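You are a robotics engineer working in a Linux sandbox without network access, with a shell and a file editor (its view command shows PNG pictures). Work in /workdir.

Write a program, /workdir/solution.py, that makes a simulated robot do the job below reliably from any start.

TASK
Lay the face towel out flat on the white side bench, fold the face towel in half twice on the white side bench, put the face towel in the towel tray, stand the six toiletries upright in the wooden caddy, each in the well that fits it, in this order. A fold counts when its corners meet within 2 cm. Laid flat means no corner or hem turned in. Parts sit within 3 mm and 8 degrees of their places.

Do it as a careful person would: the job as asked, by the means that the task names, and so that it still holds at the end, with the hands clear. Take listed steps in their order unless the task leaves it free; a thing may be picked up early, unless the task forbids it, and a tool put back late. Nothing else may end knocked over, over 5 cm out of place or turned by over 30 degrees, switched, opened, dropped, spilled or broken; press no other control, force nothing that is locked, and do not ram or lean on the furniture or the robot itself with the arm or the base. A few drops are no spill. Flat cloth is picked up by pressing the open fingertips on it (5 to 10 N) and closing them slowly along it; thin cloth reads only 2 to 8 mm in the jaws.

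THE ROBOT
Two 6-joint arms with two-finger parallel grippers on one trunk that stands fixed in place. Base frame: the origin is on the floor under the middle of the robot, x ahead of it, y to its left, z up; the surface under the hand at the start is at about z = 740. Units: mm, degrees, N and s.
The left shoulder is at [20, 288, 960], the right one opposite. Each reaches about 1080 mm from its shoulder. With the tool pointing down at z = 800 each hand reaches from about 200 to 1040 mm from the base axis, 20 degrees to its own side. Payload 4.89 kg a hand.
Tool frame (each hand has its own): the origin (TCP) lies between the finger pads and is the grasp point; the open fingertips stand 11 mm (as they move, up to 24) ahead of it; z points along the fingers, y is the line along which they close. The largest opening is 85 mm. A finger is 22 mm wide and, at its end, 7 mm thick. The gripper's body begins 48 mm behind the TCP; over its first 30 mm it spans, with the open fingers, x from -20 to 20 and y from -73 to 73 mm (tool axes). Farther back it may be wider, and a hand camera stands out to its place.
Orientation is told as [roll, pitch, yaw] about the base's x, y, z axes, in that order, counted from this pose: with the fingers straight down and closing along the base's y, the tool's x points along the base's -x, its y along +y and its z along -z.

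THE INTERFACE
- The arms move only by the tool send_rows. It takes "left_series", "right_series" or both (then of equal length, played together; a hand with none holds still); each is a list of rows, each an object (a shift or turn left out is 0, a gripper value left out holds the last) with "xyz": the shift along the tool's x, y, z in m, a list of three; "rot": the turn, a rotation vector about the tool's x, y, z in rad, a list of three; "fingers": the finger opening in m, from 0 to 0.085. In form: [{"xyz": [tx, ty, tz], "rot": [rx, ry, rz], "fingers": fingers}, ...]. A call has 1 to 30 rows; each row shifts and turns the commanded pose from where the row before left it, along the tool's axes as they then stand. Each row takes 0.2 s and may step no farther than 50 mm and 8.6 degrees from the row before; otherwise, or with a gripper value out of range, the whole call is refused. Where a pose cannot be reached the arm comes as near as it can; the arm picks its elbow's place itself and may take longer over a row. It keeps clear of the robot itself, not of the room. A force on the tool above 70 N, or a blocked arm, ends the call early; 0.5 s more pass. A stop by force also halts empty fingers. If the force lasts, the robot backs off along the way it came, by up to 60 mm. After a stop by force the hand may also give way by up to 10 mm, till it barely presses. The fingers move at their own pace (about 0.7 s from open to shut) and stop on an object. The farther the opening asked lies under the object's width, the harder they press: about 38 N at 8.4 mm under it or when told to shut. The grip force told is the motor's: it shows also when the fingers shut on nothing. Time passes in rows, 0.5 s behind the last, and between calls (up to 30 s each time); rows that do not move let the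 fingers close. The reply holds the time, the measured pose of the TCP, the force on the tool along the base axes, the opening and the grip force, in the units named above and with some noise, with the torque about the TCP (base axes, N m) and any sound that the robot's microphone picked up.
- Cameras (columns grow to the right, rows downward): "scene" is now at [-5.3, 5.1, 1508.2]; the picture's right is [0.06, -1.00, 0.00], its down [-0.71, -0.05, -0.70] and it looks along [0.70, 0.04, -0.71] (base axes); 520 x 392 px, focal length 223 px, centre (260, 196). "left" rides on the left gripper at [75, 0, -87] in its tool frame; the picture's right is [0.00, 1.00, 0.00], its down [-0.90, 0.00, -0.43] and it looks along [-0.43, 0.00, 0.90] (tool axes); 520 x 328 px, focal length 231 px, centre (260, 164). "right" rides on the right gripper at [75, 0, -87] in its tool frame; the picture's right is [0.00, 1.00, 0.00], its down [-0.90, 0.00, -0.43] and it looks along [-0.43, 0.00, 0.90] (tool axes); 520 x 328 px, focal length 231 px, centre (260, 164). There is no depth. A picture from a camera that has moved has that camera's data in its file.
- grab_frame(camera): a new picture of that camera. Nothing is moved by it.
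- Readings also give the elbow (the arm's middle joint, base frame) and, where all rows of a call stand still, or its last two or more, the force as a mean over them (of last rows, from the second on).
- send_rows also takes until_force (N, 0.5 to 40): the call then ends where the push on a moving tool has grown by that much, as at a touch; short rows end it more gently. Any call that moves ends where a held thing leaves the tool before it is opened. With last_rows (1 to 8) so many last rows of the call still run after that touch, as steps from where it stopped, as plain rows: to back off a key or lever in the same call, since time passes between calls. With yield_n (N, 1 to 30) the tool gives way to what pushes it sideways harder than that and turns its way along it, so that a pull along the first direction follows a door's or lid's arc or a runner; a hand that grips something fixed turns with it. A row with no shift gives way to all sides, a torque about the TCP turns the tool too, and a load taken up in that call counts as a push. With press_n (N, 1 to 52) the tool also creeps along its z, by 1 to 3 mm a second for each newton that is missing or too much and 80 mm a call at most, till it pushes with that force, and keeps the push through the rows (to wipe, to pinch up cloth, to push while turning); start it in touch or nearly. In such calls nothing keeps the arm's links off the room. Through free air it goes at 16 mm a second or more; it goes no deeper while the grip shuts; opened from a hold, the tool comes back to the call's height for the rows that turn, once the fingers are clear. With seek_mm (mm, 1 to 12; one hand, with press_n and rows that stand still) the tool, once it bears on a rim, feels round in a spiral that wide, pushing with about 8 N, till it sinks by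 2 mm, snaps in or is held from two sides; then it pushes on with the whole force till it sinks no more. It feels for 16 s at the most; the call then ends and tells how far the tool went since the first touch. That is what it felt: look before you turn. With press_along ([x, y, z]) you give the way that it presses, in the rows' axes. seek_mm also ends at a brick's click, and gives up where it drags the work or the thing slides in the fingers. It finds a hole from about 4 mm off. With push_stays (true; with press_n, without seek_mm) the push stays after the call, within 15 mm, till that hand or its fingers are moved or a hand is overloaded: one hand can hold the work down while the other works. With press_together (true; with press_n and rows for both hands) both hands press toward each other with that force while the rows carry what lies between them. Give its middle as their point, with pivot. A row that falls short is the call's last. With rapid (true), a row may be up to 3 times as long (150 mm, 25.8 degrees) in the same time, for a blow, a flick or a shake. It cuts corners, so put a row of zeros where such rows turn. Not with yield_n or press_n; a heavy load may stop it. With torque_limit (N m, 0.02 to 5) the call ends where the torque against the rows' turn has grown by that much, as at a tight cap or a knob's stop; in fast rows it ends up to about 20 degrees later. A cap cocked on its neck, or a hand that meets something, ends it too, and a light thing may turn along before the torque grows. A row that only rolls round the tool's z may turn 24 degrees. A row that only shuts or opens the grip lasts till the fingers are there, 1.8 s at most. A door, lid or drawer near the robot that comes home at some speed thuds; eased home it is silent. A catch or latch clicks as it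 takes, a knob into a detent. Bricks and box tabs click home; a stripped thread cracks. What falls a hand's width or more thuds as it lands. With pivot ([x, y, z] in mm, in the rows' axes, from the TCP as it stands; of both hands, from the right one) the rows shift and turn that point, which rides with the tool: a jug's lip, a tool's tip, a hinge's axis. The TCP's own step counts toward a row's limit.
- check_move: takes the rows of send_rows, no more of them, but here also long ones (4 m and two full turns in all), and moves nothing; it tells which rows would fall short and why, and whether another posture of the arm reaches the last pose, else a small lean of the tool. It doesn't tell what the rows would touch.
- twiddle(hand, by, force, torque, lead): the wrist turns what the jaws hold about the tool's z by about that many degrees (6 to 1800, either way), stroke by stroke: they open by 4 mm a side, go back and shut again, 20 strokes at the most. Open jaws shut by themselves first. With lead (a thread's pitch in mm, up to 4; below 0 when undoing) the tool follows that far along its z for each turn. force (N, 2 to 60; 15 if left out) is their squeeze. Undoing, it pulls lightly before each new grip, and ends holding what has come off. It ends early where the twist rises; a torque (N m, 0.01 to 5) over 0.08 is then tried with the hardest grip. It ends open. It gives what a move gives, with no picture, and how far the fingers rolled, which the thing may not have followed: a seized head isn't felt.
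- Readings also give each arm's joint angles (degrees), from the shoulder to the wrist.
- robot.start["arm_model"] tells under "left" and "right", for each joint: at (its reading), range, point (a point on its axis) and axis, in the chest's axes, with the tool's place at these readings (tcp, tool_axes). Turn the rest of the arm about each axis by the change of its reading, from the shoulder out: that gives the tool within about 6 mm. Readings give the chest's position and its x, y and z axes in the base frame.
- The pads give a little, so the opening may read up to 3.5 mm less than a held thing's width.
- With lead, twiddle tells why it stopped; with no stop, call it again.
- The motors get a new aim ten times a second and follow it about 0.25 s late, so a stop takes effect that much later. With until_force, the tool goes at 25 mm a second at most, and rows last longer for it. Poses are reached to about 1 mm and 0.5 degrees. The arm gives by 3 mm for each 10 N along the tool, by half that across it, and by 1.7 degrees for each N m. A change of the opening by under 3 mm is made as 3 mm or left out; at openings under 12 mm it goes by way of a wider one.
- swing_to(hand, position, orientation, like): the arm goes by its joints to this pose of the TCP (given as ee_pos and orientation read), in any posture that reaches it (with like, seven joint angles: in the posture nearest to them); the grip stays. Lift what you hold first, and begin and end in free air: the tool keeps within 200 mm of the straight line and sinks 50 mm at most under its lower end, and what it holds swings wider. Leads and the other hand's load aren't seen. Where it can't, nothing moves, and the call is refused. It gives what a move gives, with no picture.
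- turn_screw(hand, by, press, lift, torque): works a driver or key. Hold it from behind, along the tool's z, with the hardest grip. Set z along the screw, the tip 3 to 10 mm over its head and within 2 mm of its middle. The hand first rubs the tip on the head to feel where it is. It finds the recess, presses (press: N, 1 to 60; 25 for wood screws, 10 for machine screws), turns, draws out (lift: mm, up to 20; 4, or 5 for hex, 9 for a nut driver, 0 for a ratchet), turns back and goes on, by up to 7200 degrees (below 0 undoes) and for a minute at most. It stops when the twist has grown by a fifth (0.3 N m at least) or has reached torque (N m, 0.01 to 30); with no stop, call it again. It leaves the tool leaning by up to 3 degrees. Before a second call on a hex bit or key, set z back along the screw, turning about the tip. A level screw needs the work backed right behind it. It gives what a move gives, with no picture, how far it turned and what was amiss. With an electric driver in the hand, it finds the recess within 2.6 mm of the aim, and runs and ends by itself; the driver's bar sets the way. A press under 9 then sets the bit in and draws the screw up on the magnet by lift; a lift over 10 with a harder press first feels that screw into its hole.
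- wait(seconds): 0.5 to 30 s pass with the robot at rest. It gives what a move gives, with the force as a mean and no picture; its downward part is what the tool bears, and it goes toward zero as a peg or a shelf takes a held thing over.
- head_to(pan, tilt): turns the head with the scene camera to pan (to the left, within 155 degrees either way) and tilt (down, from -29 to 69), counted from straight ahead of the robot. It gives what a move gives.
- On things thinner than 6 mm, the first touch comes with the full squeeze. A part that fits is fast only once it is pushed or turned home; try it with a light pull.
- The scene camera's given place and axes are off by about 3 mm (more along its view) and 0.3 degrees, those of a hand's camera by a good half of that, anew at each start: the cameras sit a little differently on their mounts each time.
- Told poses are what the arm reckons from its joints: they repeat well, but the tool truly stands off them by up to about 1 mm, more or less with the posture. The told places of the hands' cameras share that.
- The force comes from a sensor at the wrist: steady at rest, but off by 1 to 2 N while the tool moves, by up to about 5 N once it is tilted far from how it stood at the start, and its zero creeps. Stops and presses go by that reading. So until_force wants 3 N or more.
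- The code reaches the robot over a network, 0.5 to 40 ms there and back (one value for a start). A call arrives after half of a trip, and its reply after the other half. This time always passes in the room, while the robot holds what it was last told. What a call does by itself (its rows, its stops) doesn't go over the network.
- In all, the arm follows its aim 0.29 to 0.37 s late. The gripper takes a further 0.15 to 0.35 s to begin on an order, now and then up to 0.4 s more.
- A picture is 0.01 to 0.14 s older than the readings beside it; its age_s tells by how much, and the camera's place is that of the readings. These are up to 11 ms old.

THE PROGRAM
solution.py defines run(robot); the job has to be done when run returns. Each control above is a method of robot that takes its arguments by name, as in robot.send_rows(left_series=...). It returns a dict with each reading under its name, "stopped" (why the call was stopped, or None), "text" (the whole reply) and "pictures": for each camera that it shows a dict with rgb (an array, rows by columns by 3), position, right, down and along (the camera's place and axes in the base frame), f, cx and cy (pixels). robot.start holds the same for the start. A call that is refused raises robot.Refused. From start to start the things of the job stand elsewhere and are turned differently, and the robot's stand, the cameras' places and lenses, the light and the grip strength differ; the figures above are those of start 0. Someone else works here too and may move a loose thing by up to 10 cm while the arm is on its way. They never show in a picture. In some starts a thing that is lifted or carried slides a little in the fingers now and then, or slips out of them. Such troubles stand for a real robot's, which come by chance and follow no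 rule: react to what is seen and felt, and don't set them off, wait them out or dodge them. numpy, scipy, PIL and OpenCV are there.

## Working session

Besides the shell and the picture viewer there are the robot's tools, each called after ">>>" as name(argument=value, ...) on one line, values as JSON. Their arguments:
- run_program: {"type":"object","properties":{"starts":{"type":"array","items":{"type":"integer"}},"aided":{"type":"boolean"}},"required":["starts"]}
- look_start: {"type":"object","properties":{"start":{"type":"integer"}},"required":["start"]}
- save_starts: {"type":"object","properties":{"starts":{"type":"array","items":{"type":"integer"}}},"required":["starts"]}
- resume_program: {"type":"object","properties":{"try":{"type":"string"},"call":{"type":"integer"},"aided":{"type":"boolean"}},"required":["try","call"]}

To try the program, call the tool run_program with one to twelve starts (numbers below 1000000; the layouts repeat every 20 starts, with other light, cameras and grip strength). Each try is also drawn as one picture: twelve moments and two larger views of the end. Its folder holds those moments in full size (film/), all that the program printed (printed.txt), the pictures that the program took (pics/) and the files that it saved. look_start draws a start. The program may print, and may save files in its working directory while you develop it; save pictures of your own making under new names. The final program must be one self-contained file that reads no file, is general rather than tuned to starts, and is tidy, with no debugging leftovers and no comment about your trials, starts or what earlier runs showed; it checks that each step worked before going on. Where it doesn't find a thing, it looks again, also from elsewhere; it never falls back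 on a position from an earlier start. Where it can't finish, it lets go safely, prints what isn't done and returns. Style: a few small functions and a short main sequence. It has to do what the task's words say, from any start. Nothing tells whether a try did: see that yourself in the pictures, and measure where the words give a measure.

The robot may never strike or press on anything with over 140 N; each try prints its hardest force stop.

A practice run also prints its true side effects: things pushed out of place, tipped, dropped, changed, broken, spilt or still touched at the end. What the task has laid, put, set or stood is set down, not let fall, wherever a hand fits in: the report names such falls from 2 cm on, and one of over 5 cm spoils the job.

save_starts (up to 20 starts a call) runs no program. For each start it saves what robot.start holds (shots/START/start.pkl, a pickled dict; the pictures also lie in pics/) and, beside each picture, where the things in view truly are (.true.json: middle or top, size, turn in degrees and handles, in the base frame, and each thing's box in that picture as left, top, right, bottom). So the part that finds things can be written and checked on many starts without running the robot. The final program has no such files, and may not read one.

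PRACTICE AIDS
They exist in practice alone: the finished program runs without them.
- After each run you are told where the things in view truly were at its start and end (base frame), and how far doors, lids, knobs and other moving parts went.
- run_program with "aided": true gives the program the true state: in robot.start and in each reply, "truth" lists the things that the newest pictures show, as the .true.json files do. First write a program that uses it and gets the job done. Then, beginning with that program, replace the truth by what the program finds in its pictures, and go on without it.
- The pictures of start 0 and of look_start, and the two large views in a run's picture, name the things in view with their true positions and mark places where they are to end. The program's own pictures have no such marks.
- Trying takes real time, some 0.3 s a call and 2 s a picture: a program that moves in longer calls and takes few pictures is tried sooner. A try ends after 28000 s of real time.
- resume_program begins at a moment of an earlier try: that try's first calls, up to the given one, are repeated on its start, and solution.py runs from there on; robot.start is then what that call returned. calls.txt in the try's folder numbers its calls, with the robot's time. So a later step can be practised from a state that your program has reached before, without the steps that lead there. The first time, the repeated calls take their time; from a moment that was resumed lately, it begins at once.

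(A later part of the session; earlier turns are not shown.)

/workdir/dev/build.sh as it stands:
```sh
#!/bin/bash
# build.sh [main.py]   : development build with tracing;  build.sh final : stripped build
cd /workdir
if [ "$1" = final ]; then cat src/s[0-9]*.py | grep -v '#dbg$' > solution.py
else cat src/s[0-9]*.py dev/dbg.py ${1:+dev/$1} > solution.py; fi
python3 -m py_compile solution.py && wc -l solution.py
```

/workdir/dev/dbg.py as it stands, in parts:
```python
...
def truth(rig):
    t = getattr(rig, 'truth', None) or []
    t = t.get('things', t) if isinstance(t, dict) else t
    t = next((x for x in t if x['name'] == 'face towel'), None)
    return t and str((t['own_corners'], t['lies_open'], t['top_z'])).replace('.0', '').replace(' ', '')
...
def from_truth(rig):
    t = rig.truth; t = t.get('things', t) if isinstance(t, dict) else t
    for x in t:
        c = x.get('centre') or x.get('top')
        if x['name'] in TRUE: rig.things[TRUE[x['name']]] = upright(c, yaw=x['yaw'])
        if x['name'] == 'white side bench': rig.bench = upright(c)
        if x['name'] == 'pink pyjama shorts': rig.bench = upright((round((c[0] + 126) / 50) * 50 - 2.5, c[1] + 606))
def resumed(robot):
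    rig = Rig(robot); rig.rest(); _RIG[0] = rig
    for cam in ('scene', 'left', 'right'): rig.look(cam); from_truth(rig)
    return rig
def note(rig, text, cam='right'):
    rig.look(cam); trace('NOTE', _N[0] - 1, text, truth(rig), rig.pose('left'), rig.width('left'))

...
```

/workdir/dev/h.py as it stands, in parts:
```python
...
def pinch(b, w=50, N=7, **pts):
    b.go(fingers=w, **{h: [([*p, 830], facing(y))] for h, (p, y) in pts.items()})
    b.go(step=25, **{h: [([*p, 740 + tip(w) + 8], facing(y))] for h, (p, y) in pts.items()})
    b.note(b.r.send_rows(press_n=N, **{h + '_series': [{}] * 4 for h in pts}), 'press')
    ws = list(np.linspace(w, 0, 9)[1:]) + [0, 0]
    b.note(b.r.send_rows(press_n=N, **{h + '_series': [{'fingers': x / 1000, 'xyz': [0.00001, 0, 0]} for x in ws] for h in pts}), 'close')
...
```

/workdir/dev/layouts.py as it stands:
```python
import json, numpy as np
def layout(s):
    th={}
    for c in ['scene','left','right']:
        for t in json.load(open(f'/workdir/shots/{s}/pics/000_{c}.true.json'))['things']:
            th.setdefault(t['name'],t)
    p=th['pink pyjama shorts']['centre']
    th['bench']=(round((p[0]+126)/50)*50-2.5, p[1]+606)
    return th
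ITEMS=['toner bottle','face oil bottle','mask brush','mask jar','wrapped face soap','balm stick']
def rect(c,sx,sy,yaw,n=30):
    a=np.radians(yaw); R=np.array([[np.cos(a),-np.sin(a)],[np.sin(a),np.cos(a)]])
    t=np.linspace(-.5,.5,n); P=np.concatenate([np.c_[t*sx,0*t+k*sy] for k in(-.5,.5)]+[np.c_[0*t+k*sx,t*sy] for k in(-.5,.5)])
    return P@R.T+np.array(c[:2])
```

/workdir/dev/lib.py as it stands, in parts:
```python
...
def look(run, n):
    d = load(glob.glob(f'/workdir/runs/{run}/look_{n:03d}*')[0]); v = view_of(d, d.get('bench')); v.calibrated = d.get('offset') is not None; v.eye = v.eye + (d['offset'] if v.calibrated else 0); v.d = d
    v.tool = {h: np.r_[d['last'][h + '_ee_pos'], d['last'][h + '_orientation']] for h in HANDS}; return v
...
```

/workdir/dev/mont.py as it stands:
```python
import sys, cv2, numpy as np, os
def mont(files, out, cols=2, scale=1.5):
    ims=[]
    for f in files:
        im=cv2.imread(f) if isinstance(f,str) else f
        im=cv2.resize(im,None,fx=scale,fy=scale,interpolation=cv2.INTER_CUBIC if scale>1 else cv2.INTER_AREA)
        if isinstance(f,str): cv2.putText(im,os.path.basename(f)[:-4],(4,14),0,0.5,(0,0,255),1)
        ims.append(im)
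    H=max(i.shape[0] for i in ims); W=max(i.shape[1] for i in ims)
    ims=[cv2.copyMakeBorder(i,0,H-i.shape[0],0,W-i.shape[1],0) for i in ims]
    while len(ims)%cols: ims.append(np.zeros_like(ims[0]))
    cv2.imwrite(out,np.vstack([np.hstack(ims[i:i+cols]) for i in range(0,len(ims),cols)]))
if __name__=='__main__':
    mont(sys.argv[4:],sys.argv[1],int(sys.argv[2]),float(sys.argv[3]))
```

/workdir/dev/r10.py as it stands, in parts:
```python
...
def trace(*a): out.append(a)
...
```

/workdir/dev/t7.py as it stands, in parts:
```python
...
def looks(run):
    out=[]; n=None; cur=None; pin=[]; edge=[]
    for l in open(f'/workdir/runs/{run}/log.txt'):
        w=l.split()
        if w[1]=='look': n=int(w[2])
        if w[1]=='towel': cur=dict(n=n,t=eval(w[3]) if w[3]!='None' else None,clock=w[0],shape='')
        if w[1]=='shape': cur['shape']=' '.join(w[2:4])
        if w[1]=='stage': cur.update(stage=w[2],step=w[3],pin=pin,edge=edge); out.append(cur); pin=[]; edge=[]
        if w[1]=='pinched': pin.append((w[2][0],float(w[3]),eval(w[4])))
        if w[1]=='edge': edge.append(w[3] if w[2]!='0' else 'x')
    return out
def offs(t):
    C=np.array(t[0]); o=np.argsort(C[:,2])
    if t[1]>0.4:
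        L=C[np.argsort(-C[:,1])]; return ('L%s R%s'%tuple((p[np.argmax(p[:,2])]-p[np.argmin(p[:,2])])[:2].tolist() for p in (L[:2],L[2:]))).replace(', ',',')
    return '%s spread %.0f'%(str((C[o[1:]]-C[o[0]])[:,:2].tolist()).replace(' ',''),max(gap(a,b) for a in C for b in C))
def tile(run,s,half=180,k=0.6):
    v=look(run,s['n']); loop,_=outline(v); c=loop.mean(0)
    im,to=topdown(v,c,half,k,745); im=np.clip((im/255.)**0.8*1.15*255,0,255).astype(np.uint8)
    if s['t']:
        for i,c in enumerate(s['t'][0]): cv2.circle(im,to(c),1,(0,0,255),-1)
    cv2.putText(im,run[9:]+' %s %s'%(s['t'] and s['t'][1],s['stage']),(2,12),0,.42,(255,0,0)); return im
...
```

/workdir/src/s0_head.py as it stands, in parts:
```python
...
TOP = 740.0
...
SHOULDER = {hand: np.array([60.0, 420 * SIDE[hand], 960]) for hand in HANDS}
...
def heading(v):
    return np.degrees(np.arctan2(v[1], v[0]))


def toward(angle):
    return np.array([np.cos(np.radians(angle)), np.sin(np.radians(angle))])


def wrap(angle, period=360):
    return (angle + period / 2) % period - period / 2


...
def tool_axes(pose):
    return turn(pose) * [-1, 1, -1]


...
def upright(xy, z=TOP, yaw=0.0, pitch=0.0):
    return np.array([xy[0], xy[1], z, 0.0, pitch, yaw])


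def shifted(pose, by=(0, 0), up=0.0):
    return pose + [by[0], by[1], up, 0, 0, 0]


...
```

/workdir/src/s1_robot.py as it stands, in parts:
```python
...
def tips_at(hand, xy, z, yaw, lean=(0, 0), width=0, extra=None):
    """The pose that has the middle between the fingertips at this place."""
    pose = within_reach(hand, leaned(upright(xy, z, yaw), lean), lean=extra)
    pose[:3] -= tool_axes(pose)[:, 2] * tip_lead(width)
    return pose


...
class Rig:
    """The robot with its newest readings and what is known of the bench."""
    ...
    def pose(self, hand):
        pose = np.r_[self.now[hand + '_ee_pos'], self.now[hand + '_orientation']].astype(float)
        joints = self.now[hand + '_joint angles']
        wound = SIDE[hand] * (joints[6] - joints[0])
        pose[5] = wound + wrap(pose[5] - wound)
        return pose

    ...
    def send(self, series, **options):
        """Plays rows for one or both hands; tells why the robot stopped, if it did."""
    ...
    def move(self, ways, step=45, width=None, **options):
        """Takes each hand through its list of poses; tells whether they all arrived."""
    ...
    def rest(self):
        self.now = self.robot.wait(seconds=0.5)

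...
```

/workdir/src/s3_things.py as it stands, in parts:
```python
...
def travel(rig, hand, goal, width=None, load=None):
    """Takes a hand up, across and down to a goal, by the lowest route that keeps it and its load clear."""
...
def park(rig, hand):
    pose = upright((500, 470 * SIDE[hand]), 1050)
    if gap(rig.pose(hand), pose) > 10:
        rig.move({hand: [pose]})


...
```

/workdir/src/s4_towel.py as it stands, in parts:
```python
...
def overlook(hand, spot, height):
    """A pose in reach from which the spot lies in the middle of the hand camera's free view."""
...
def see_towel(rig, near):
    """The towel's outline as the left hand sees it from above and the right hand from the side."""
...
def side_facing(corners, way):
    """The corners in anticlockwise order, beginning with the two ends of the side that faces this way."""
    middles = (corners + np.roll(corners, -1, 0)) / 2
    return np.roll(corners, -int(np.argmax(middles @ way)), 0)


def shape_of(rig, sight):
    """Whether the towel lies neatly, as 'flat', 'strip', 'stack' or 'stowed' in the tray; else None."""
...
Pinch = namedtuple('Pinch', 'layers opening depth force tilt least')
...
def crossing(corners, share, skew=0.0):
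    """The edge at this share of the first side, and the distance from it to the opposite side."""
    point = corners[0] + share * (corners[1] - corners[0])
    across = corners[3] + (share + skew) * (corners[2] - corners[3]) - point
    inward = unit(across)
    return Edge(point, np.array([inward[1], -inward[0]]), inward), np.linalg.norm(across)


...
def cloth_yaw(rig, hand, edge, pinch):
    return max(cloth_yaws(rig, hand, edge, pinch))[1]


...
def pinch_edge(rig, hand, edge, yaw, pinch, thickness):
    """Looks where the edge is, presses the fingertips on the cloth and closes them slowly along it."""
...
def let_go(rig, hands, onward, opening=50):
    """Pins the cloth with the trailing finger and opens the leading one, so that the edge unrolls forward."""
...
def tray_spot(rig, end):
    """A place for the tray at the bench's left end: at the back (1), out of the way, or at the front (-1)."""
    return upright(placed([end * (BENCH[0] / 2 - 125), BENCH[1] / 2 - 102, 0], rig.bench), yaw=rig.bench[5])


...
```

View /workdir/v/m.png

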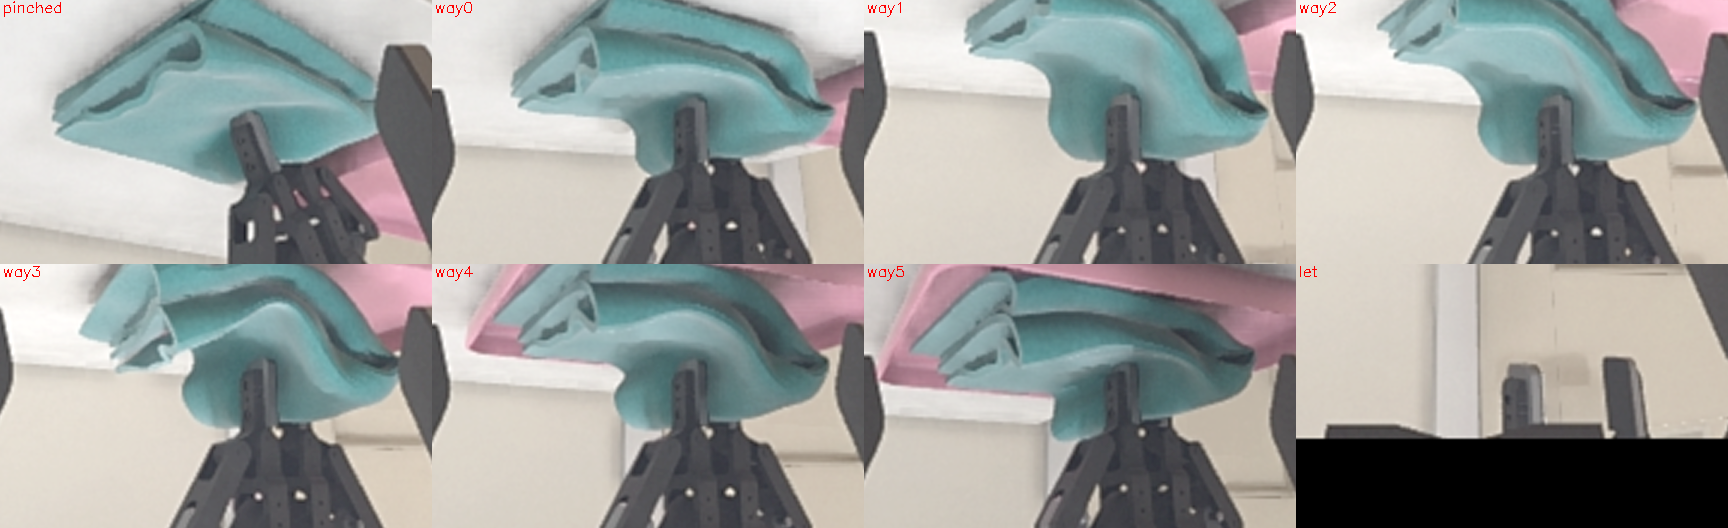

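```bash
cd /workdir; ls dev; for r in 017 020 022 024 026 028 030 032 034 036; do f=$(ls runs/${r}_*/solution.py | head -1); echo "== $f"; grep -A22 -E "^def (draw_into_tray|stow|into_tray|put_in_tray|carry_to_tray|lift_into)" $f | grep -E "def |\"\"\"|way|path|STACK" | cut -c1-220 | head -8; grep "^STACK" $f; done
```

```text
base0.py
build.sh
c1.py
c2.py
c3.py
c4.py
c5.py
c6.py
c7.py
dbg.py
e1.py
e2.py
e3.py
e4.py
e5.py
e6.py
e7.py
e8.py
e9.py
ed.py
geo.py
h.py
layouts.py
lg.sh
lib.py
m_flat.py
m_fold.py
m_toil.py
m_x.py
mont.py
n1.py
p1.py
q1.py
q2.py
q3.py
q4.py
q5.py
q6.py
q7.py
r1.py
r10.py
r11.py
r2.py
r3.py
r4.py
r5.py
r6.py
r7.py
r8.py
r9.py
show.sh
t1.py
t10.py
t11.py
t2.py
t3.py
t4.py
t5.py
t6.py
t7.py
t8.py
t9.py
v1.py
z1.py
z2.py
z3.py
z4.py
== runs/017_start19/solution.py
def carry_to_tray(rig, corners):
    """Takes the folded towel by its first crease and draws it over the tray's rim."""
    yaw = cloth_yaws(rig, 'left', edge, STACK)[1]
    if not pinch_edge(rig, 'left', edge, yaw, STACK, 24):
    way = [tips_at(edge.point + edge.inward * run, TOP + z, yaw) for run, z in ((55, 60), (80, 150))]
    way += [tips_at(tray[:2] + run * onward, TOP + z, turned)
            for run, z in ((-140, 150), (-130, 115), (-40, 75), (length / 2 - STACK.depth + 5, 28))]
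    rig.move({'left': [within_reach('left', pose) for pose in way]}, step=25)
== runs/020_start2/solution.py
def draw_into_tray(rig, corners):
    """Sets the tray behind the folded towel and draws the towel in, flat, by its far crease."""
    yaw = cloth_yaw(rig, 'left', edge, STACK)[1]
    if pinch_edge(rig, 'left', edge, yaw, STACK, 28):
        start = edge.point - (STACK.depth - 5) * onward
        end = rig.things['tray'][:2] + (length / 2 - STACK.depth + 8) * onward
        way = [(start + 10 * onward, 25), (start + 50 * onward, 50), (end - 70 * onward, 45), (end - 15 * onward, 35), (end, 20)]
        rig.move({'left': [tips_at('left', xy, TOP + z, yaw) for xy, z in way]}, step=15)
== runs/022_start2/solution.py
def draw_into_tray(rig, corners):
    """Sets the tray behind the folded towel and draws the towel in, flat, by its far crease."""
    yaw = cloth_yaw(rig, 'left', edge, STACK)[1]
    if pinch_edge(rig, 'left', edge, yaw, STACK, 28):
        start = edge.point - (STACK.depth - 5) * onward
        end = rig.things['tray'][:2] + (length / 2 - STACK.depth + 8) * onward
        way = [(start + 10 * onward, 25), (start + 50 * onward, 50), (end - 70 * onward, 45), (end - 15 * onward, 35), (end, 20)]
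        rig.move({'left': [tips_at('left', xy, TOP + z, yaw) for xy, z in way]}, step=15)
== runs/024_start2/solution.py
def draw_into_tray(rig, corners):
    """Sets the tray behind the folded towel and draws the towel in, flat, by its far crease."""
    yaw = cloth_yaw(rig, 'left', edge, STACK)[1]
    if pinch_edge(rig, 'left', edge, yaw, STACK, 28):
        start = edge.point - (STACK.depth - 5) * onward
        end = rig.things['tray'][:2] + (length / 2 - STACK.depth + 8) * onward
        way = [(start + 10 * onward, 25), (start + 50 * onward, 50), (end - 70 * onward, 45), (end - 15 * onward, 35), (end, 20)]
        rig.move({'left': [tips_at('left', xy, TOP + z, yaw) for xy, z in way]}, step=15)
== runs/026_start2/solution.py
def draw_into_tray(rig, corners):
    """Sets the tray behind the folded towel and draws the towel in, flat, by its far crease."""
    yaw = cloth_yaw(rig, 'left', edge, STACK)[1]
    if pinch_edge(rig, 'left', edge, yaw, STACK, 28):
        start = edge.point - (STACK.depth - 5) * onward
        end = rig.things['tray'][:2] + (length / 2 - STACK.depth + 8) * onward
        way = [(start + 10 * onward, 25), (start + 50 * onward, 50), (end - 70 * onward, 45), (end - 15 * onward, 35), (end, 20)]
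        rig.move({'left': [tips_at('left', xy, TOP + z, yaw) for xy, z in way]}, step=15)
== runs/028_start2/solution.py
def draw_into_tray(rig, corners):
    """Sets the tray behind the folded towel and draws the towel in, flat, by its far crease."""
    yaw = cloth_yaw(rig, 'left', edge, STACK)[1]
    if pinch_edge(rig, 'left', edge, yaw, STACK, 28):
        start = edge.point - (STACK.depth - 5) * onward
        end = rig.things['tray'][:2] + (length / 2 - STACK.depth + 8) * onward
        way = [(start + 10 * onward, 25), (start + 50 * onward, 50), (end - 70 * onward, 45), (end - 15 * onward, 35), (end, 20)]
        rig.move({'left': [tips_at('left', xy, TOP + z, yaw) for xy, z in way]}, step=15)
== runs/030_start2/solution.py
def draw_into_tray(rig, corners):
    """Sets the tray behind the folded towel and draws the towel in, flat, by its far crease."""
    yaw = cloth_yaw(rig, 'left', edge, STACK)[1]
    if pinch_edge(rig, 'left', edge, yaw, STACK, 28):
        start = edge.point - (STACK.depth - 5) * onward
        end = rig.things['tray'][:2] + (length / 2 - STACK.depth + 8) * onward
        way = [(start + 10 * onward, 25), (start + 50 * onward, 50), (end - 70 * onward, 45), (end - 15 * onward, 35), (end, 20)]
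        rig.move({'left': [tips_at('left', xy, TOP + z, yaw) for xy, z in way]}, step=15)
== runs/032_start2/solution.py
def draw_into_tray(rig, corners):
    """Sets the tray behind the folded towel and draws the towel in, flat, by its far crease."""
    yaw = cloth_yaw(rig, 'left', edge, STACK)[1]
    if pinch_edge(rig, 'left', edge, yaw, STACK, 28):
        start = edge.point - (STACK.depth - 5) * onward
        end = rig.things['tray'][:2] + (length / 2 - STACK.depth + 8) * onward
        way = [(start + 10 * onward, 25), (start + 50 * onward, 50), (end - 70 * onward, 45), (end - 15 * onward, 35), (end, 20)]
        rig.move({'left': [tips_at('left', xy, TOP + z, yaw) for xy, z in way]}, step=15)
== runs/034_start11/solution.py
def draw_into_tray(rig, corners):
    """Sets the tray behind the folded towel and draws the towel in by its far edge, its near edge trailing low."""
    yaw = cloth_yaw(rig, 'left', edge, STACK)[1]
    if pinch_edge(rig, 'left', edge, yaw, STACK, 26):
        end = rig.things['tray'][:2] + (length / 2 - STACK.depth + 6) * onward
        way = [(edge.point - 7 * onward, HIGH), (end - 90 * onward, HIGH), (end - 30 * onward, 45), (end, 22)]
        rig.move({'left': [tips_at('left', xy, TOP + z, yaw) for xy, z in way]}, step=12)
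    let_go(rig, ['left'], [0, 0], STACK.opening)
STACK = Pinch(4, False, 62, 22, 14, 0, 9)
== runs/036_start2/solution.py
def draw_into_tray(rig, corners):
    """Sets the tray behind the folded towel and draws the towel in by its far edge, its near edge trailing low."""
    yaw = cloth_yaw(rig, 'left', edge, STACK)[1]
    if pinch_edge(rig, 'left', edge, yaw, STACK, 26):
        end = rig.things['tray'][:2] + (length / 2 - STACK.depth + 6) * onward
        way = [(edge.point - 7 * onward, HIGH), (end - 90 * onward, HIGH), (end - 30 * onward, 45), (end, 22)]
        rig.move({'left': [tips_at('left', xy, TOP + z, yaw) for xy, z in way]}, step=12)
    let_go(rig, ['left'], [0, 0], STACK.opening)
STACK = Pinch(4, False, 62, 22, 14, 0, 9)
```

```bash
cd /workdir/dev; cat > /tmp/a.py <<'E'
import sys; sys.path.insert(0,'/workdir/dev')
from lib import *
ims=[]
for n in (1,5,9,13):
    v=look('046_start26',n); im=v.rgb[...,::-1]; ims.append(np.clip((im/255.)**0.7*280,0,255).astype(np.uint8))
mont(ims,'/workdir/v/m.png',2,1)
E
python3 /tmp/a.py
```

```text
(no output)
```

View /workdir/v/m.png

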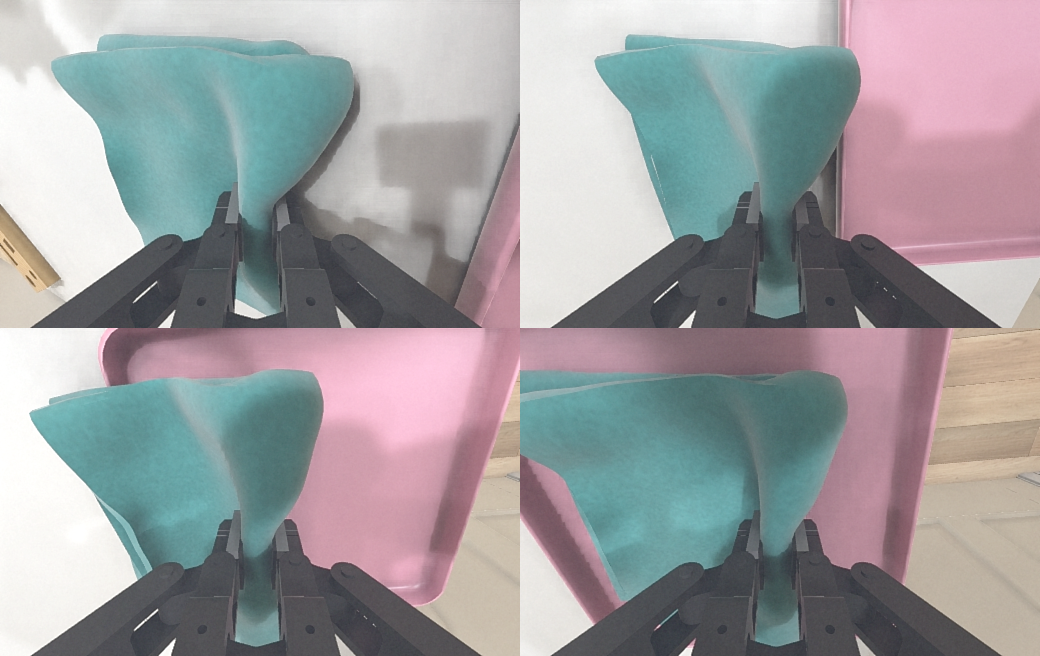

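```bash
cd /workdir; rm -rf /tmp/variant_*; cat > dev/m_x.py <<'E'
def pick():
    for k in range(999):
        try: os.mkdir('/tmp/variant_%d' % k); return k
        except FileExistsError: pass
def run(robot):
    rig = Rig(robot); _RIG[0] = rig; K = pick() % 3
    rig.look('left'); from_truth(rig)
    p = rig.pose('left'); yaw = p[5]; onward = toward(yaw + 90); note(rig, 'pinched', 'left')
    start = p[:2] + (tool_axes(p)[:, 2] * 24)[:2] - 2 * onward
    end = rig.things['tray'][:2] + (80 - 58 + 12) * onward
    way = [[(start + 10 * onward, 28), (start + 45 * onward, 90), (end - 110 * onward, 90), (end - 45 * onward, 55), (end, 20)],
           [(start + 10 * onward, 28), (start - 20 * onward, 100), (start - 40 * onward, 185), (end - 150 * onward, 185), (end - 135 * onward, 140), (end - 50 * onward, 75), (end, 20)],
           [(start + 10 * onward, 28), (start + 50 * onward, 55), (end - 70 * onward, 50), (end - 15 * onward, 38), (end, 20)]][K]
    rig.move({'left': [tips_at('left', xy, TOP + z, yaw) for xy, z in way]}, step=[15, 15, 48][K])
    note(rig, 'carried%d' % K, 'left')
    let_go(rig, ['left'], onward, 60)
    rig.move({'left': [overlook('left', rig.things['tray'], 1000)]}, width=85); rig.rest(); note(rig, 'let%d' % K, 'left')
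E
dev/build.sh m_x.py; cat > dev/v2.py <<'E'
from t7 import *
ims=[]
for r in sorted(x for a in sys.argv[1:] for x in glob.glob('/workdir/runs/'+a)):
    run=r.split('/')[-1]; out=[]
    for l in open(r+'/log.txt'):
        w=l.split()
        if w[1]=='NOTE' and w[4]!='None': t=eval(w[4]); out.append('%s %s'%(w[3],offs((t[0],0.25)).replace('spread ','='))); n=int(w[2]); lab=w[3]
        if w[1]=='pinched': out.append('w'+w[3])
    print(run,' | '.join(out)); ims.append(tile(run,dict(n=n,t=t,stage=lab),135,0.8))
mont(ims,'/workdir/v/m.png',6,1)
E
```

```text
1572 solution.py
```

>>> resume_program(try="045_start26", call=172, aided=true)

```text
start 26: the program ran to its end; ended at 287 s after 9 calls; force stops 0; side effects: none; picture: runs/047_start26/film.png
truly, at the start (base frame, mm): face towel middle [741.0, 49.0, 762.0], its own corners [[815.0, 141.0, 744.0], [754.0, 17.0, 744.0], [810.0, 16.0, 756.0], [623.0, 145.0, 743.0]], 24% lying open; towel tray top [723.0, 373.0, 744.0], turned -78.0 degrees; wooden caddy middle [846.0, -322.0, 751.0], turned 32.0 degrees; toner bottle middle [593.0, -219.0, 782.0], turned -35.0 degrees; face oil bottle middle [672.0, -270.0, 777.0], turned -100.0 degrees; mask brush middle [537.0, -233.0, 779.0], turned -1.0 degrees; mask jar middle [526.0, -304.0, 758.0], turned -22.0 degrees; wrapped face soap middle [602.0, -315.0, 759.0], turned 36.0 degrees; balm stick middle [658.0, -377.0, 767.0], turned 2.0 degrees; pink pyjama shorts middle [621.0, -566.0, 781.0], its own corners (two of the hem, then the upper outer ends) [[577.0, -551.0, 745.0], [585.0, -662.0, 746.0], [698.0, -666.0, 745.0], [721.0, -537.0, 747.0]], the middle of its top edge [649.0, -632.0, 745.0], 17% lying open; washing basket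 middle [625.0, -586.0, 780.0], turned -90.0 degrees; towel tray middle [723.0, 373.0, 751.0], turned -78.0 degrees
truly, at the end (base frame, mm): face towel middle [628.0, 427.0, 757.0], its own corners [[694.0, 352.0, 758.0], [702.0, 361.0, 764.0], [696.0, 331.0, 747.0], [692.0, 351.0, 752.0]], 26% lying open; white side bench top [747.0, 40.0, 740.0], turned 90.0 degrees; towel tray top [631.0, 436.0, 744.0], turned -90.0 degrees; wooden caddy middle [846.0, -322.0, 751.0], turned 32.0 degrees; toner bottle middle [593.0, -219.0, 782.0], turned -35.0 degrees; face oil bottle middle [672.0, -270.0, 777.0], turned -100.0 degrees; mask brush middle [537.0, -233.0, 779.0], turned -1.0 degrees; mask jar middle [526.0, -304.0, 758.0], turned -22.0 degrees; wrapped face soap middle [602.0, -315.0, 759.0], turned 36.0 degrees; balm stick middle [658.0, -377.0, 767.0], turned 2.0 degrees; towel tray middle [631.0, 436.0, 751.0], turned -90.0 degrees; pink pyjama shorts middle [621.0, -566.0, 781.0], its own corners (two of the hem, then the upper outer ends) [[577.0, -551.0, 745.0], [585.0, -662.0, 746.0], [698.0, -666.0, 745.0], [721.0, -537.0, 747.0]], the middle of its top edge [649.0, -632.0, 745.0], 17% lying open; washing basket middle [625.0, -586.0, 780.0], turned -90.0 degrees; light switch rocker middle [985.0, 350.0, 1143.0], turned to 7.0 degrees (shut -7.0, open 7.0); door lever middle [1022.0, 712.0, 1021.0], turned to -0.0 degrees (shut 0.0, open 40.0)
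truly, parts that move: light switch rocker turns from -7 (shut) to 7 (open) degrees: 7 at the start, 7 to 7 on the way, 7 at the end; door lever turns from 0 (shut) to 40 (open) degrees: -0 at the start, -0 to -0 on the way, -0 at the end
```

>>> resume_program(try="045_start26", call=172, aided=true)

```text
start 26: the program ran to its end; ended at 291 s after 10 calls; force stops 0; side effects: none; picture: runs/048_start26/film.png
truly, at the start (base frame, mm): face towel middle [741.0, 49.0, 762.0], its own corners [[815.0, 141.0, 744.0], [754.0, 17.0, 744.0], [810.0, 16.0, 756.0], [623.0, 145.0, 743.0]], 24% lying open; towel tray top [723.0, 373.0, 744.0], turned -78.0 degrees; wooden caddy middle [846.0, -322.0, 751.0], turned 32.0 degrees; toner bottle middle [593.0, -219.0, 782.0], turned -35.0 degrees; face oil bottle middle [672.0, -270.0, 777.0], turned -100.0 degrees; mask brush middle [537.0, -233.0, 779.0], turned -1.0 degrees; mask jar middle [526.0, -304.0, 758.0], turned -22.0 degrees; wrapped face soap middle [602.0, -315.0, 759.0], turned 36.0 degrees; balm stick middle [658.0, -377.0, 767.0], turned 2.0 degrees; pink pyjama shorts middle [621.0, -566.0, 781.0], its own corners (two of the hem, then the upper outer ends) [[577.0, -551.0, 745.0], [585.0, -662.0, 746.0], [698.0, -666.0, 745.0], [721.0, -537.0, 747.0]], the middle of its top edge [649.0, -632.0, 745.0], 17% lying open; washing basket middle [625.0, -586.0, 780.0], turned -90.0 degrees; towel tray middle [723.0, 373.0, 751.0], turned -78.0 degrees
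truly, at the end (base frame, mm): face towel middle [627.0, 428.0, 758.0], its own corners [[690.0, 347.0, 759.0], [703.0, 361.0, 765.0], [690.0, 334.0, 747.0], [694.0, 354.0, 753.0]], 26% lying open; white side bench top [747.0, 40.0, 740.0], turned 90.0 degrees; towel tray top [631.0, 436.0, 744.0], turned -90.0 degrees; wooden caddy middle [846.0, -322.0, 751.0], turned 32.0 degrees; toner bottle middle [593.0, -219.0, 782.0], turned -35.0 degrees; face oil bottle middle [672.0, -270.0, 777.0], turned -100.0 degrees; mask brush middle [537.0, -233.0, 779.0], turned -1.0 degrees; mask jar middle [526.0, -304.0, 758.0], turned -22.0 degrees; wrapped face soap middle [602.0, -315.0, 759.0], turned 36.0 degrees; balm stick middle [658.0, -377.0, 767.0], turned 2.0 degrees; towel tray middle [631.0, 436.0, 751.0], turned -90.0 degrees; pink pyjama shorts middle [621.0, -566.0, 781.0], its own corners (two of the hem, then the upper outer ends) [[577.0, -551.0, 745.0], [585.0, -662.0, 746.0], [698.0, -666.0, 745.0], [721.0, -537.0, 747.0]], the middle of its top edge [649.0, -632.0, 745.0], 17% lying open; washing basket middle [625.0, -586.0, 780.0], turned -90.0 degrees; light switch rocker middle [985.0, 350.0, 1143.0], turned to 7.0 degrees (shut -7.0, open 7.0); door lever middle [1022.0, 712.0, 1021.0], turned to -0.0 degrees (shut 0.0, open 40.0)
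truly, parts that move: light switch rocker turns from -7 (shut) to 7 (open) degrees: 7 at the start, 7 to 7 on the way, 7 at the end; door lever turns from 0 (shut) to 40 (open) degrees: -0 at the start, -0 to -0 on the way, -0 at the end
```

>>> resume_program(try="045_start26", call=172, aided=true)

```text
start 26: the program ran to its end; ended at 285 s after 9 calls; force stops 0; side effects: none; picture: runs/049_start26/film.png
truly, at the start (base frame, mm): face towel middle [741.0, 49.0, 762.0], its own corners [[815.0, 141.0, 744.0], [754.0, 17.0, 744.0], [810.0, 16.0, 756.0], [623.0, 145.0, 743.0]], 24% lying open; towel tray top [723.0, 373.0, 744.0], turned -78.0 degrees; wooden caddy middle [846.0, -322.0, 751.0], turned 32.0 degrees; toner bottle middle [593.0, -219.0, 782.0], turned -35.0 degrees; face oil bottle middle [672.0, -270.0, 777.0], turned -100.0 degrees; mask brush middle [537.0, -233.0, 779.0], turned -1.0 degrees; mask jar middle [526.0, -304.0, 758.0], turned -22.0 degrees; wrapped face soap middle [602.0, -315.0, 759.0], turned 36.0 degrees; balm stick middle [658.0, -377.0, 767.0], turned 2.0 degrees; pink pyjama shorts middle [621.0, -566.0, 781.0], its own corners (two of the hem, then the upper outer ends) [[577.0, -551.0, 745.0], [585.0, -662.0, 746.0], [698.0, -666.0, 745.0], [721.0, -537.0, 747.0]], the middle of its top edge [649.0, -632.0, 745.0], 17% lying open; washing basket middle [625.0, -586.0, 780.0], turned -90.0 degrees; towel tray middle [723.0, 373.0, 751.0], turned -78.0 degrees
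truly, at the end (base frame, mm): face towel middle [628.0, 427.0, 757.0], its own corners [[694.0, 352.0, 758.0], [701.0, 359.0, 764.0], [699.0, 334.0, 747.0], [692.0, 352.0, 753.0]], 26% lying open; white side bench top [747.0, 40.0, 740.0], turned 90.0 degrees; towel tray top [631.0, 436.0, 744.0], turned -90.0 degrees; wooden caddy middle [846.0, -322.0, 751.0], turned 32.0 degrees; toner bottle middle [593.0, -219.0, 782.0], turned -35.0 degrees; face oil bottle middle [672.0, -270.0, 777.0], turned -100.0 degrees; mask brush middle [537.0, -233.0, 779.0], turned -1.0 degrees; mask jar middle [526.0, -304.0, 758.0], turned -22.0 degrees; wrapped face soap middle [602.0, -315.0, 759.0], turned 36.0 degrees; balm stick middle [658.0, -377.0, 767.0], turned 2.0 degrees; towel tray middle [631.0, 436.0, 751.0], turned -90.0 degrees; pink pyjama shorts middle [621.0, -566.0, 781.0], its own corners (two of the hem, then the upper outer ends) [[577.0, -551.0, 745.0], [585.0, -662.0, 746.0], [698.0, -666.0, 745.0], [721.0, -537.0, 747.0]], the middle of its top edge [649.0, -632.0, 745.0], 17% lying open; washing basket middle [625.0, -586.0, 780.0], turned -90.0 degrees; light switch rocker middle [985.0, 350.0, 1143.0], turned to 7.0 degrees (shut -7.0, open 7.0); door lever middle [1022.0, 712.0, 1021.0], turned to -0.0 degrees (shut 0.0, open 40.0)
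truly, parts that move: light switch rocker turns from -7 (shut) to 7 (open) degrees: 7 at the start, 7 to 7 on the way, 7 at the end; door lever turns from 0 (shut) to 40 (open) degrees: -0 at the start, -0 to -0 on the way, -0 at the end
```

```bash
cd /workdir/dev; python3 v2.py '04[789]*'
```

```text
047_start26 pinched [[-1,-1],[2,0],[7,6]] =11 | carried0 [[-4,20],[-2,21],[6,29]] =30 | let0 [[-4,20],[-2,21],[6,30]] =31
048_start26 pinched [[-1,-1],[2,0],[7,6]] =11 | carried1 [[4,20],[0,13],[13,27]] =30 | let1 [[4,20],[0,13],[13,27]] =30
049_start26 pinched [[-1,-1],[2,0],[7,6]] =11 | carried2 [[-7,18],[-5,18],[1,25]] =25 | let2 [[-7,18],[-5,18],[2,25]] =25
```

View /workdir/v/m.png

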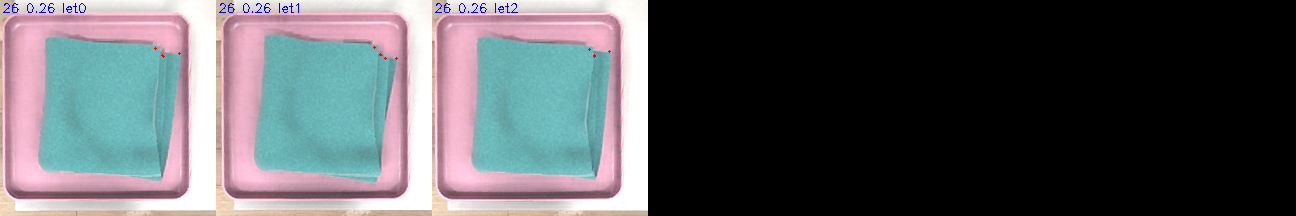

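```bash
cd /workdir; for s in 21 22 24 25 26 27; do t=$(grep "stage stack turn_round" runs/045_start$s/log.txt | tail -1 | cut -d/ -f1); echo $s $t $(awk -v t=$t '$2>=t && $2<t+1' runs/045_start$s/calls.txt | tail -1); done
rm -rf /tmp/variant_*; cat > dev/m_x.py <<'E'
def pick():
    for k in range(999):
        try: os.mkdir('/tmp/variant_%d' % k); return k
        except FileExistsError: pass
DROP = [2.5]
def pinch_pose(hand, edge, yaw, pinch, z=TOP + 3, width=None):
    width = width or pinch.opening
    tilt = min(np.arcsin(DROP[0] * pinch.layers / (width + 7)), np.radians(pinch.tilt))
    middle = edge.point + edge.inward * (pinch.depth - width / 2 * np.cos(tilt))
    homeward = edge.along * np.sign(edge.along @ (SHOULDER[hand][:2] - middle))
    return tips_at(hand, middle, z - width / 2 * np.sin(tilt), yaw, -np.degrees(tilt) * edge.inward, width, 10 * homeward + 2.5 * edge.inward)
def corners_now(rig):
    C = np.array(eval(truth(rig))[0]); return C[np.argsort(C[:, 2])]
VARIANTS = [(2.5, 72, 58, 10, 27), (3.3, 72, 58, 10, 33), (2.5, 72, 58, 16, 27), (2.5, 85, 71, 10, 27), (2.5, 59, 45, 10, 27), (3.3, 72, 58, 16, 27)]
def run(robot):
    rig = resumed(robot); K = pick(); goal = tray_spot(rig, -1)[:2] - [0, 234]
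    sight = see_towel(rig, goal)
    for n in range(len(VARIANTS)):
        v = VARIANTS[(n + 2 * K) % len(VARIANTS)]; DROP[0] = v[0]; pinch = Pinch(4, *v[1:], 5)
        before = corners_now(rig)
        edge, length = crossing(side_facing(sight.corners, [0, 1]), 0.5); onward = -edge.inward
        yaw = cloth_yaw(rig, 'left', edge, pinch); park(rig, 'right')
        taken = pinch_edge(rig, 'left', edge, yaw, pinch, 26); w = rig.width('left'); z = rig.pose('left')[2]
        start = edge.point - (pinch.depth - 5) * onward
        if taken: rig.move({'left': [tips_at('left', start + d * onward, TOP + h, yaw) for d, h in ((10, 28), (10, 110), (50, 110), (110, 50), (150, 20))]}, step=20)
        let_go(rig, ['left'], onward, 60)
        sight = see_towel(rig, edge.point + 50 * onward); after = corners_now(rig)
        d = ((after - after[0]) - (before - before[0]))[1:, :2]
        trace('TRIAL', v, w, z, np.round(d @ onward).astype(int), np.round(d @ edge.along).astype(int), np.round((after - after[0])[1:, :2] @ onward).astype(int))
        if shape_of(rig, sight) is None and sight.stray > 18: break
        a = heading(crossing(side_facing(sight.corners, [0, 1]), 0.5)[0].inward) + 90
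        s = tips_at('left', sight.corners.mean(0), TOP + 24, wrap(a), width=85); park(rig, 'right')
        travel(rig, 'left', shifted(s, up=36), 85); rig.move({'left': [s]}, step=15); rig.send({'left': [{}] * 7}, press_n=6)
        rig.move({'left': [upright(goal, rig.pose('left')[2], 0)]}, step=15, press_n=6); rig.move({'left': [shifted(rig.pose('left'), up=80)]})
        sight = see_towel(rig, goal)
E
dev/build.sh m_x.py
```

```text
21 243 151 243.8 s grab_frame
22 241 145 241.6 s grab_frame
24 230 145 230.4 s grab_frame
25 540 331 540.5 s grab_frame
26 239 154 239.8 s grab_frame
27 243 148 243.7 s grab_frame
1590 solution.py
```

>>> resume_program(try="045_start26", call=154, aided=true)

```text
start 26: the program ran to its end; ended at 511 s after 146 calls; force stops 0; side effects: none; picture: runs/050_start26/film.png
truly, at the start (base frame, mm): face towel middle [741.0, 49.0, 762.0], its own corners [[815.0, 141.0, 744.0], [754.0, 17.0, 744.0], [810.0, 16.0, 756.0], [623.0, 145.0, 743.0]], 24% lying open; towel tray top [723.0, 373.0, 744.0], turned -78.0 degrees; wooden caddy middle [846.0, -322.0, 751.0], turned 32.0 degrees; toner bottle middle [593.0, -219.0, 782.0], turned -35.0 degrees; face oil bottle middle [672.0, -270.0, 777.0], turned -100.0 degrees; mask brush middle [537.0, -233.0, 779.0], turned -1.0 degrees; mask jar middle [526.0, -304.0, 758.0], turned -22.0 degrees; wrapped face soap middle [602.0, -315.0, 759.0], turned 36.0 degrees; balm stick middle [658.0, -377.0, 767.0], turned 2.0 degrees; pink pyjama shorts middle [621.0, -566.0, 781.0], its own corners (two of the hem, then the upper outer ends) [[577.0, -551.0, 745.0], [585.0, -662.0, 746.0], [698.0, -666.0, 745.0], [721.0, -537.0, 747.0]], the middle of its top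 edge [649.0, -632.0, 745.0], 17% lying open; washing basket middle [625.0, -586.0, 780.0], turned -90.0 degrees; towel tray middle [723.0, 373.0, 751.0], turned -78.0 degrees
truly, at the end (base frame, mm): face towel middle [629.0, 204.0, 753.0], its own corners [[694.0, 122.0, 754.0], [707.0, 137.0, 761.0], [714.0, 133.0, 743.0], [700.0, 130.0, 749.0]], 25% lying open; white side bench top [747.0, 40.0, 740.0], turned 90.0 degrees; towel tray top [866.0, 436.0, 744.0], turned -90.0 degrees; wooden caddy middle [846.0, -322.0, 751.0], turned 32.0 degrees; toner bottle middle [593.0, -219.0, 782.0], turned -35.0 degrees; face oil bottle middle [672.0, -270.0, 777.0], turned -100.0 degrees; mask brush middle [537.0, -233.0, 779.0], turned -1.0 degrees; mask jar middle [526.0, -304.0, 758.0], turned -22.0 degrees; wrapped face soap middle [602.0, -315.0, 759.0], turned 36.0 degrees; balm stick middle [658.0, -377.0, 767.0], turned 2.0 degrees; light switch rocker middle [985.0, 350.0, 1143.0], turned to 7.0 degrees (shut -7.0, open 7.0)
truly, parts that move: light switch rocker turns from -7 (shut) to 7 (open) degrees: 7 at the start, 7 to 7 on the way, 7 at the end
```

>>> resume_program(try="045_start22", call=145, aided=true)

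```text
start 22: the program ran to its end; ended at 526 s after 146 calls; force stops 0; side effects: none; picture: runs/051_start22/film.png
truly, at the start (base frame, mm): face towel middle [673.0, 178.0, 763.0], its own corners [[779.0, 213.0, 745.0], [672.0, 140.0, 742.0], [728.0, 100.0, 743.0], [589.0, 313.0, 743.0]], 25% lying open; white side bench top [748.0, 140.0, 740.0], turned 90.0 degrees; towel tray top [778.0, 455.0, 744.0], turned -93.0 degrees; wooden caddy middle [822.0, -114.0, 751.0], turned -1.0 degrees; toner bottle middle [638.0, -86.0, 782.0], turned 65.0 degrees; face oil bottle middle [556.0, -306.0, 777.0], turned 68.0 degrees; mask brush middle [609.0, -277.0, 779.0], turned -56.0 degrees; mask jar middle [659.0, -193.0, 758.0], turned -21.0 degrees; wrapped face soap middle [884.0, -232.0, 759.0], turned -162.0 degrees; balm stick middle [538.0, -173.0, 767.0], turned 66.0 degrees; pink pyjama shorts middle [621.0, -466.0, 781.0], its own corners (two of the hem, then the upper outer ends) [[577.0, -451.0, 745.0], [585.0, -562.0, 746.0], [698.0, -566.0, 745.0], [720.0, -437.0, 747.0]], the middle of its top edge [649.0, -532.0, 745.0], 17% lying open; washing basket middle [625.0, -486.0, 780.0], turned -90.0 degrees; towel tray middle [778.0, 455.0, 751.0], turned -93.0 degrees
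truly, at the end (base frame, mm): face towel middle [634.0, 302.0, 753.0], its own corners [[709.0, 227.0, 750.0], [708.0, 224.0, 757.0], [711.0, 243.0, 764.0], [700.0, 216.0, 743.0]], 26% lying open; white side bench top [748.0, 140.0, 740.0], turned 90.0 degrees; towel tray top [858.0, 524.0, 744.0], turned -90.0 degrees; wooden caddy middle [822.0, -114.0, 751.0], turned -1.0 degrees; toner bottle middle [638.0, -86.0, 782.0], turned 65.0 degrees; face oil bottle middle [556.0, -306.0, 777.0], turned 68.0 degrees; mask brush middle [609.0, -277.0, 779.0], turned -56.0 degrees; mask jar middle [659.0, -193.0, 758.0], turned -21.0 degrees; wrapped face soap middle [884.0, -232.0, 759.0], turned -162.0 degrees; balm stick middle [538.0, -173.0, 767.0], turned 66.0 degrees
truly, parts that move: door lever turns from 0 (shut) to 40 (open) degrees: -0 at the start, -0 to -0 on the way, -0 at the end
```

>>> resume_program(try="045_start24", call=145, aided=true)

```text
start 24: the program ran to its end; ended at 500 s after 146 calls; force stops 0; side effects: none; picture: runs/052_start24/film.png
truly, at the start (base frame, mm): face towel middle [739.0, -6.0, 763.0], its own corners [[849.0, 35.0, 745.0], [737.0, -40.0, 744.0], [785.0, -70.0, 751.0], [670.0, 133.0, 743.0]], 23% lying open; towel tray top [831.0, 294.0, 744.0], turned -89.0 degrees; wooden caddy middle [852.0, -219.0, 751.0], turned 82.0 degrees; toner bottle middle [737.0, -368.0, 782.0], turned -167.0 degrees; face oil bottle middle [600.0, -412.0, 777.0], turned 85.0 degrees; mask brush middle [716.0, -302.0, 779.0], turned -171.0 degrees; mask jar middle [551.0, -208.0, 758.0], turned 18.0 degrees; wrapped face soap middle [854.0, -399.0, 759.0], turned 85.0 degrees; balm stick middle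 [663.0, -462.0, 767.0], turned 125.0 degrees; pink pyjama shorts middle [621.0, -616.0, 781.0], its own corners (two of the hem, then the upper outer ends) [[577.0, -601.0, 745.0], [585.0, -712.0, 746.0], [698.0, -716.0, 745.0], [720.0, -587.0, 747.0]], the middle of its top edge [649.0, -682.0, 745.0], 17% lying open; washing basket middle [625.0, -636.0, 780.0], turned -90.0 degrees; towel tray middle [831.0, 294.0, 751.0], turned -89.0 degrees; light switch rocker middle [986.0, 300.0, 1143.0], turned to 7.0 degrees (shut -7.0, open 7.0)
truly, at the end (base frame, mm): face towel middle [634.0, 154.0, 753.0], its own corners [[703.0, 79.0, 755.0], [706.0, 81.0, 749.0], [711.0, 67.0, 743.0], [711.0, 94.0, 767.0]], 25% lying open; white side bench top [748.0, -10.0, 740.0], turned 90.0 degrees; towel tray top [857.0, 390.0, 744.0], turned -90.0 degrees; wooden caddy middle [852.0, -219.0, 751.0], turned 82.0 degrees; toner bottle middle [737.0, -368.0, 782.0], turned -167.0 degrees; face oil bottle middle [600.0, -412.0, 777.0], turned 85.0 degrees; mask brush middle [716.0, -302.0, 779.0], turned -171.0 degrees; mask jar middle [551.0, -208.0, 758.0], turned 18.0 degrees; wrapped face soap middle [854.0, -399.0, 759.0], turned 85.0 degrees; balm stick middle [663.0, -462.0, 767.0], turned 125.0 degrees; light switch rocker middle [986.0, 300.0, 1143.0], turned to 7.0 degrees (shut -7.0, open 7.0)
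truly, parts that move: light switch rocker turns from -7 (shut) to 7 (open) degrees: 7 at the start, 7 to 7 on the way, 7 at the end
```

```bash
cd /workdir; grep TRIAL runs/05[0-2]*/log.txt | sed 's/runs.//; s/.log.txt//'
```

```text
050_start26:270/422 TRIAL [2.5,72,58,10,27] 14.4 768 [-1,-5,3] [2,6,-1] [-2,-3,11]
050_start26:315/524 TRIAL [3.3,72,58,10,33] 16.0 768 [1,-3,-4] [4,8,9] [-1,-6,6]
050_start26:360/608 TRIAL [2.5,72,58,16,27] 17.9 768 [0,0,0] [1,1,0] [-1,-6,6]
050_start26:405/699 TRIAL [2.5,85,71,10,27] 16.3 768 [-6,-13,-12] [3,7,3] [-7,-20,-6]
050_start26:448/786 TRIAL [2.5,59,45,10,27] 12.2 769 [3,7,7] [1,2,2] [-4,-13,1]
050_start26:493/870 TRIAL [3.3,72,58,16,27] 18.2 768 [1,3,4] [2,-1,-1] [-4,-11,4]
051_start22:272/412 TRIAL [2.5,72,58,16,27] 15.2 767 [0,0,7] [0,1,-5] [-1,-3,12]
051_start22:321/488 TRIAL [2.5,85,71,10,27] 13.6 771 [-1,-1,2] [1,4,0] [-2,-4,14]
051_start22:370/585 TRIAL [2.5,59,45,10,27] 11.6 769 [4,3,2] [2,2,4] [2,-1,17]
051_start22:416/664 TRIAL [3.3,72,58,16,27] 13.2 768 [4,4,5] [3,2,1] [5,2,21]
051_start22:462/744 TRIAL [2.5,72,58,10,27] 12.4 769 [4,4,5] [2,1,3] [8,5,25]
051_start22:507/822 TRIAL [3.3,72,58,10,33] 11.6 768 [4,4,4] [1,1,4] [12,9,29]
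052_start24:261/421 TRIAL [2.5,59,45,10,27] 9.5 770 [-1,0,3] [1,1,1] [1,-2,13]
052_start24:305/496 TRIAL [3.3,72,58,16,27] 12.8 768 [3,4,2] [2,3,2] [5,3,16]
052_start24:349/588 TRIAL [2.5,72,58,10,27] 12.0 772 [2,4,3] [1,1,1] [7,6,18]
052_start24:394/698 TRIAL [3.3,72,58,10,33] 12.0 769 [5,6,4] [0,0,0] [12,11,22]
052_start24:440/803 TRIAL [2.5,72,58,16,27] 13.2 769 [2,3,3] [-1,-1,-4] [13,12,24]
052_start24:483/899 TRIAL [2.5,85,71,10,27] 14.8 769 [1,3,5] [-1,-2,-4] [14,13,28]
```

```bash
cd /workdir; rm -rf /tmp/variant_*; cat > dev/m_x.py <<'E'
def pick():
    for k in range(999):
        try: os.mkdir('/tmp/variant_%d' % k); return k
        except FileExistsError: pass
def run(robot):
    rig = Rig(robot); _RIG[0] = rig; K = min(pick(), 1)
    rig.look('left'); from_truth(rig)
    p = rig.pose('left'); yaw = p[5]; onward = toward(yaw + 90); note(rig, 'pinched', 'left')
    start = p[:2] + (tool_axes(p)[:, 2] * 24)[:2] - 2 * onward
    mid = rig.things['tray'][:2]
    if K == 0: mid = start - 34 * onward
    rig.move({'left': [tips_at('left', xy, TOP + z, yaw) for xy, z in [(start, 28), (start - 25 * onward, 100), (start - 60 * onward, 190), (mid - 85 * onward, 190)]], 'right': [np.array([400, mid[1] - 160, 900, 0, -55, 20.])] * 4}, step=25, width=None)
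    rig.rest(); note(rig, 'hang')
    way = [(mid - 82 * onward, 135), (mid - 45 * onward, 100), (mid, 60), (mid + 34 * onward, 20)]
    rig.move({'left': [tips_at('left', xy, TOP + z, yaw) for xy, z in way]}, step=15)
    let_go(rig, ['left'], onward, 60)
    rig.move({'left': [overlook('left', mid, 1000)]}, width=85); rig.rest(); note(rig, 'let%d' % K, 'left')
E
dev/build.sh m_x.py
```

```text
1572 solution.py
```

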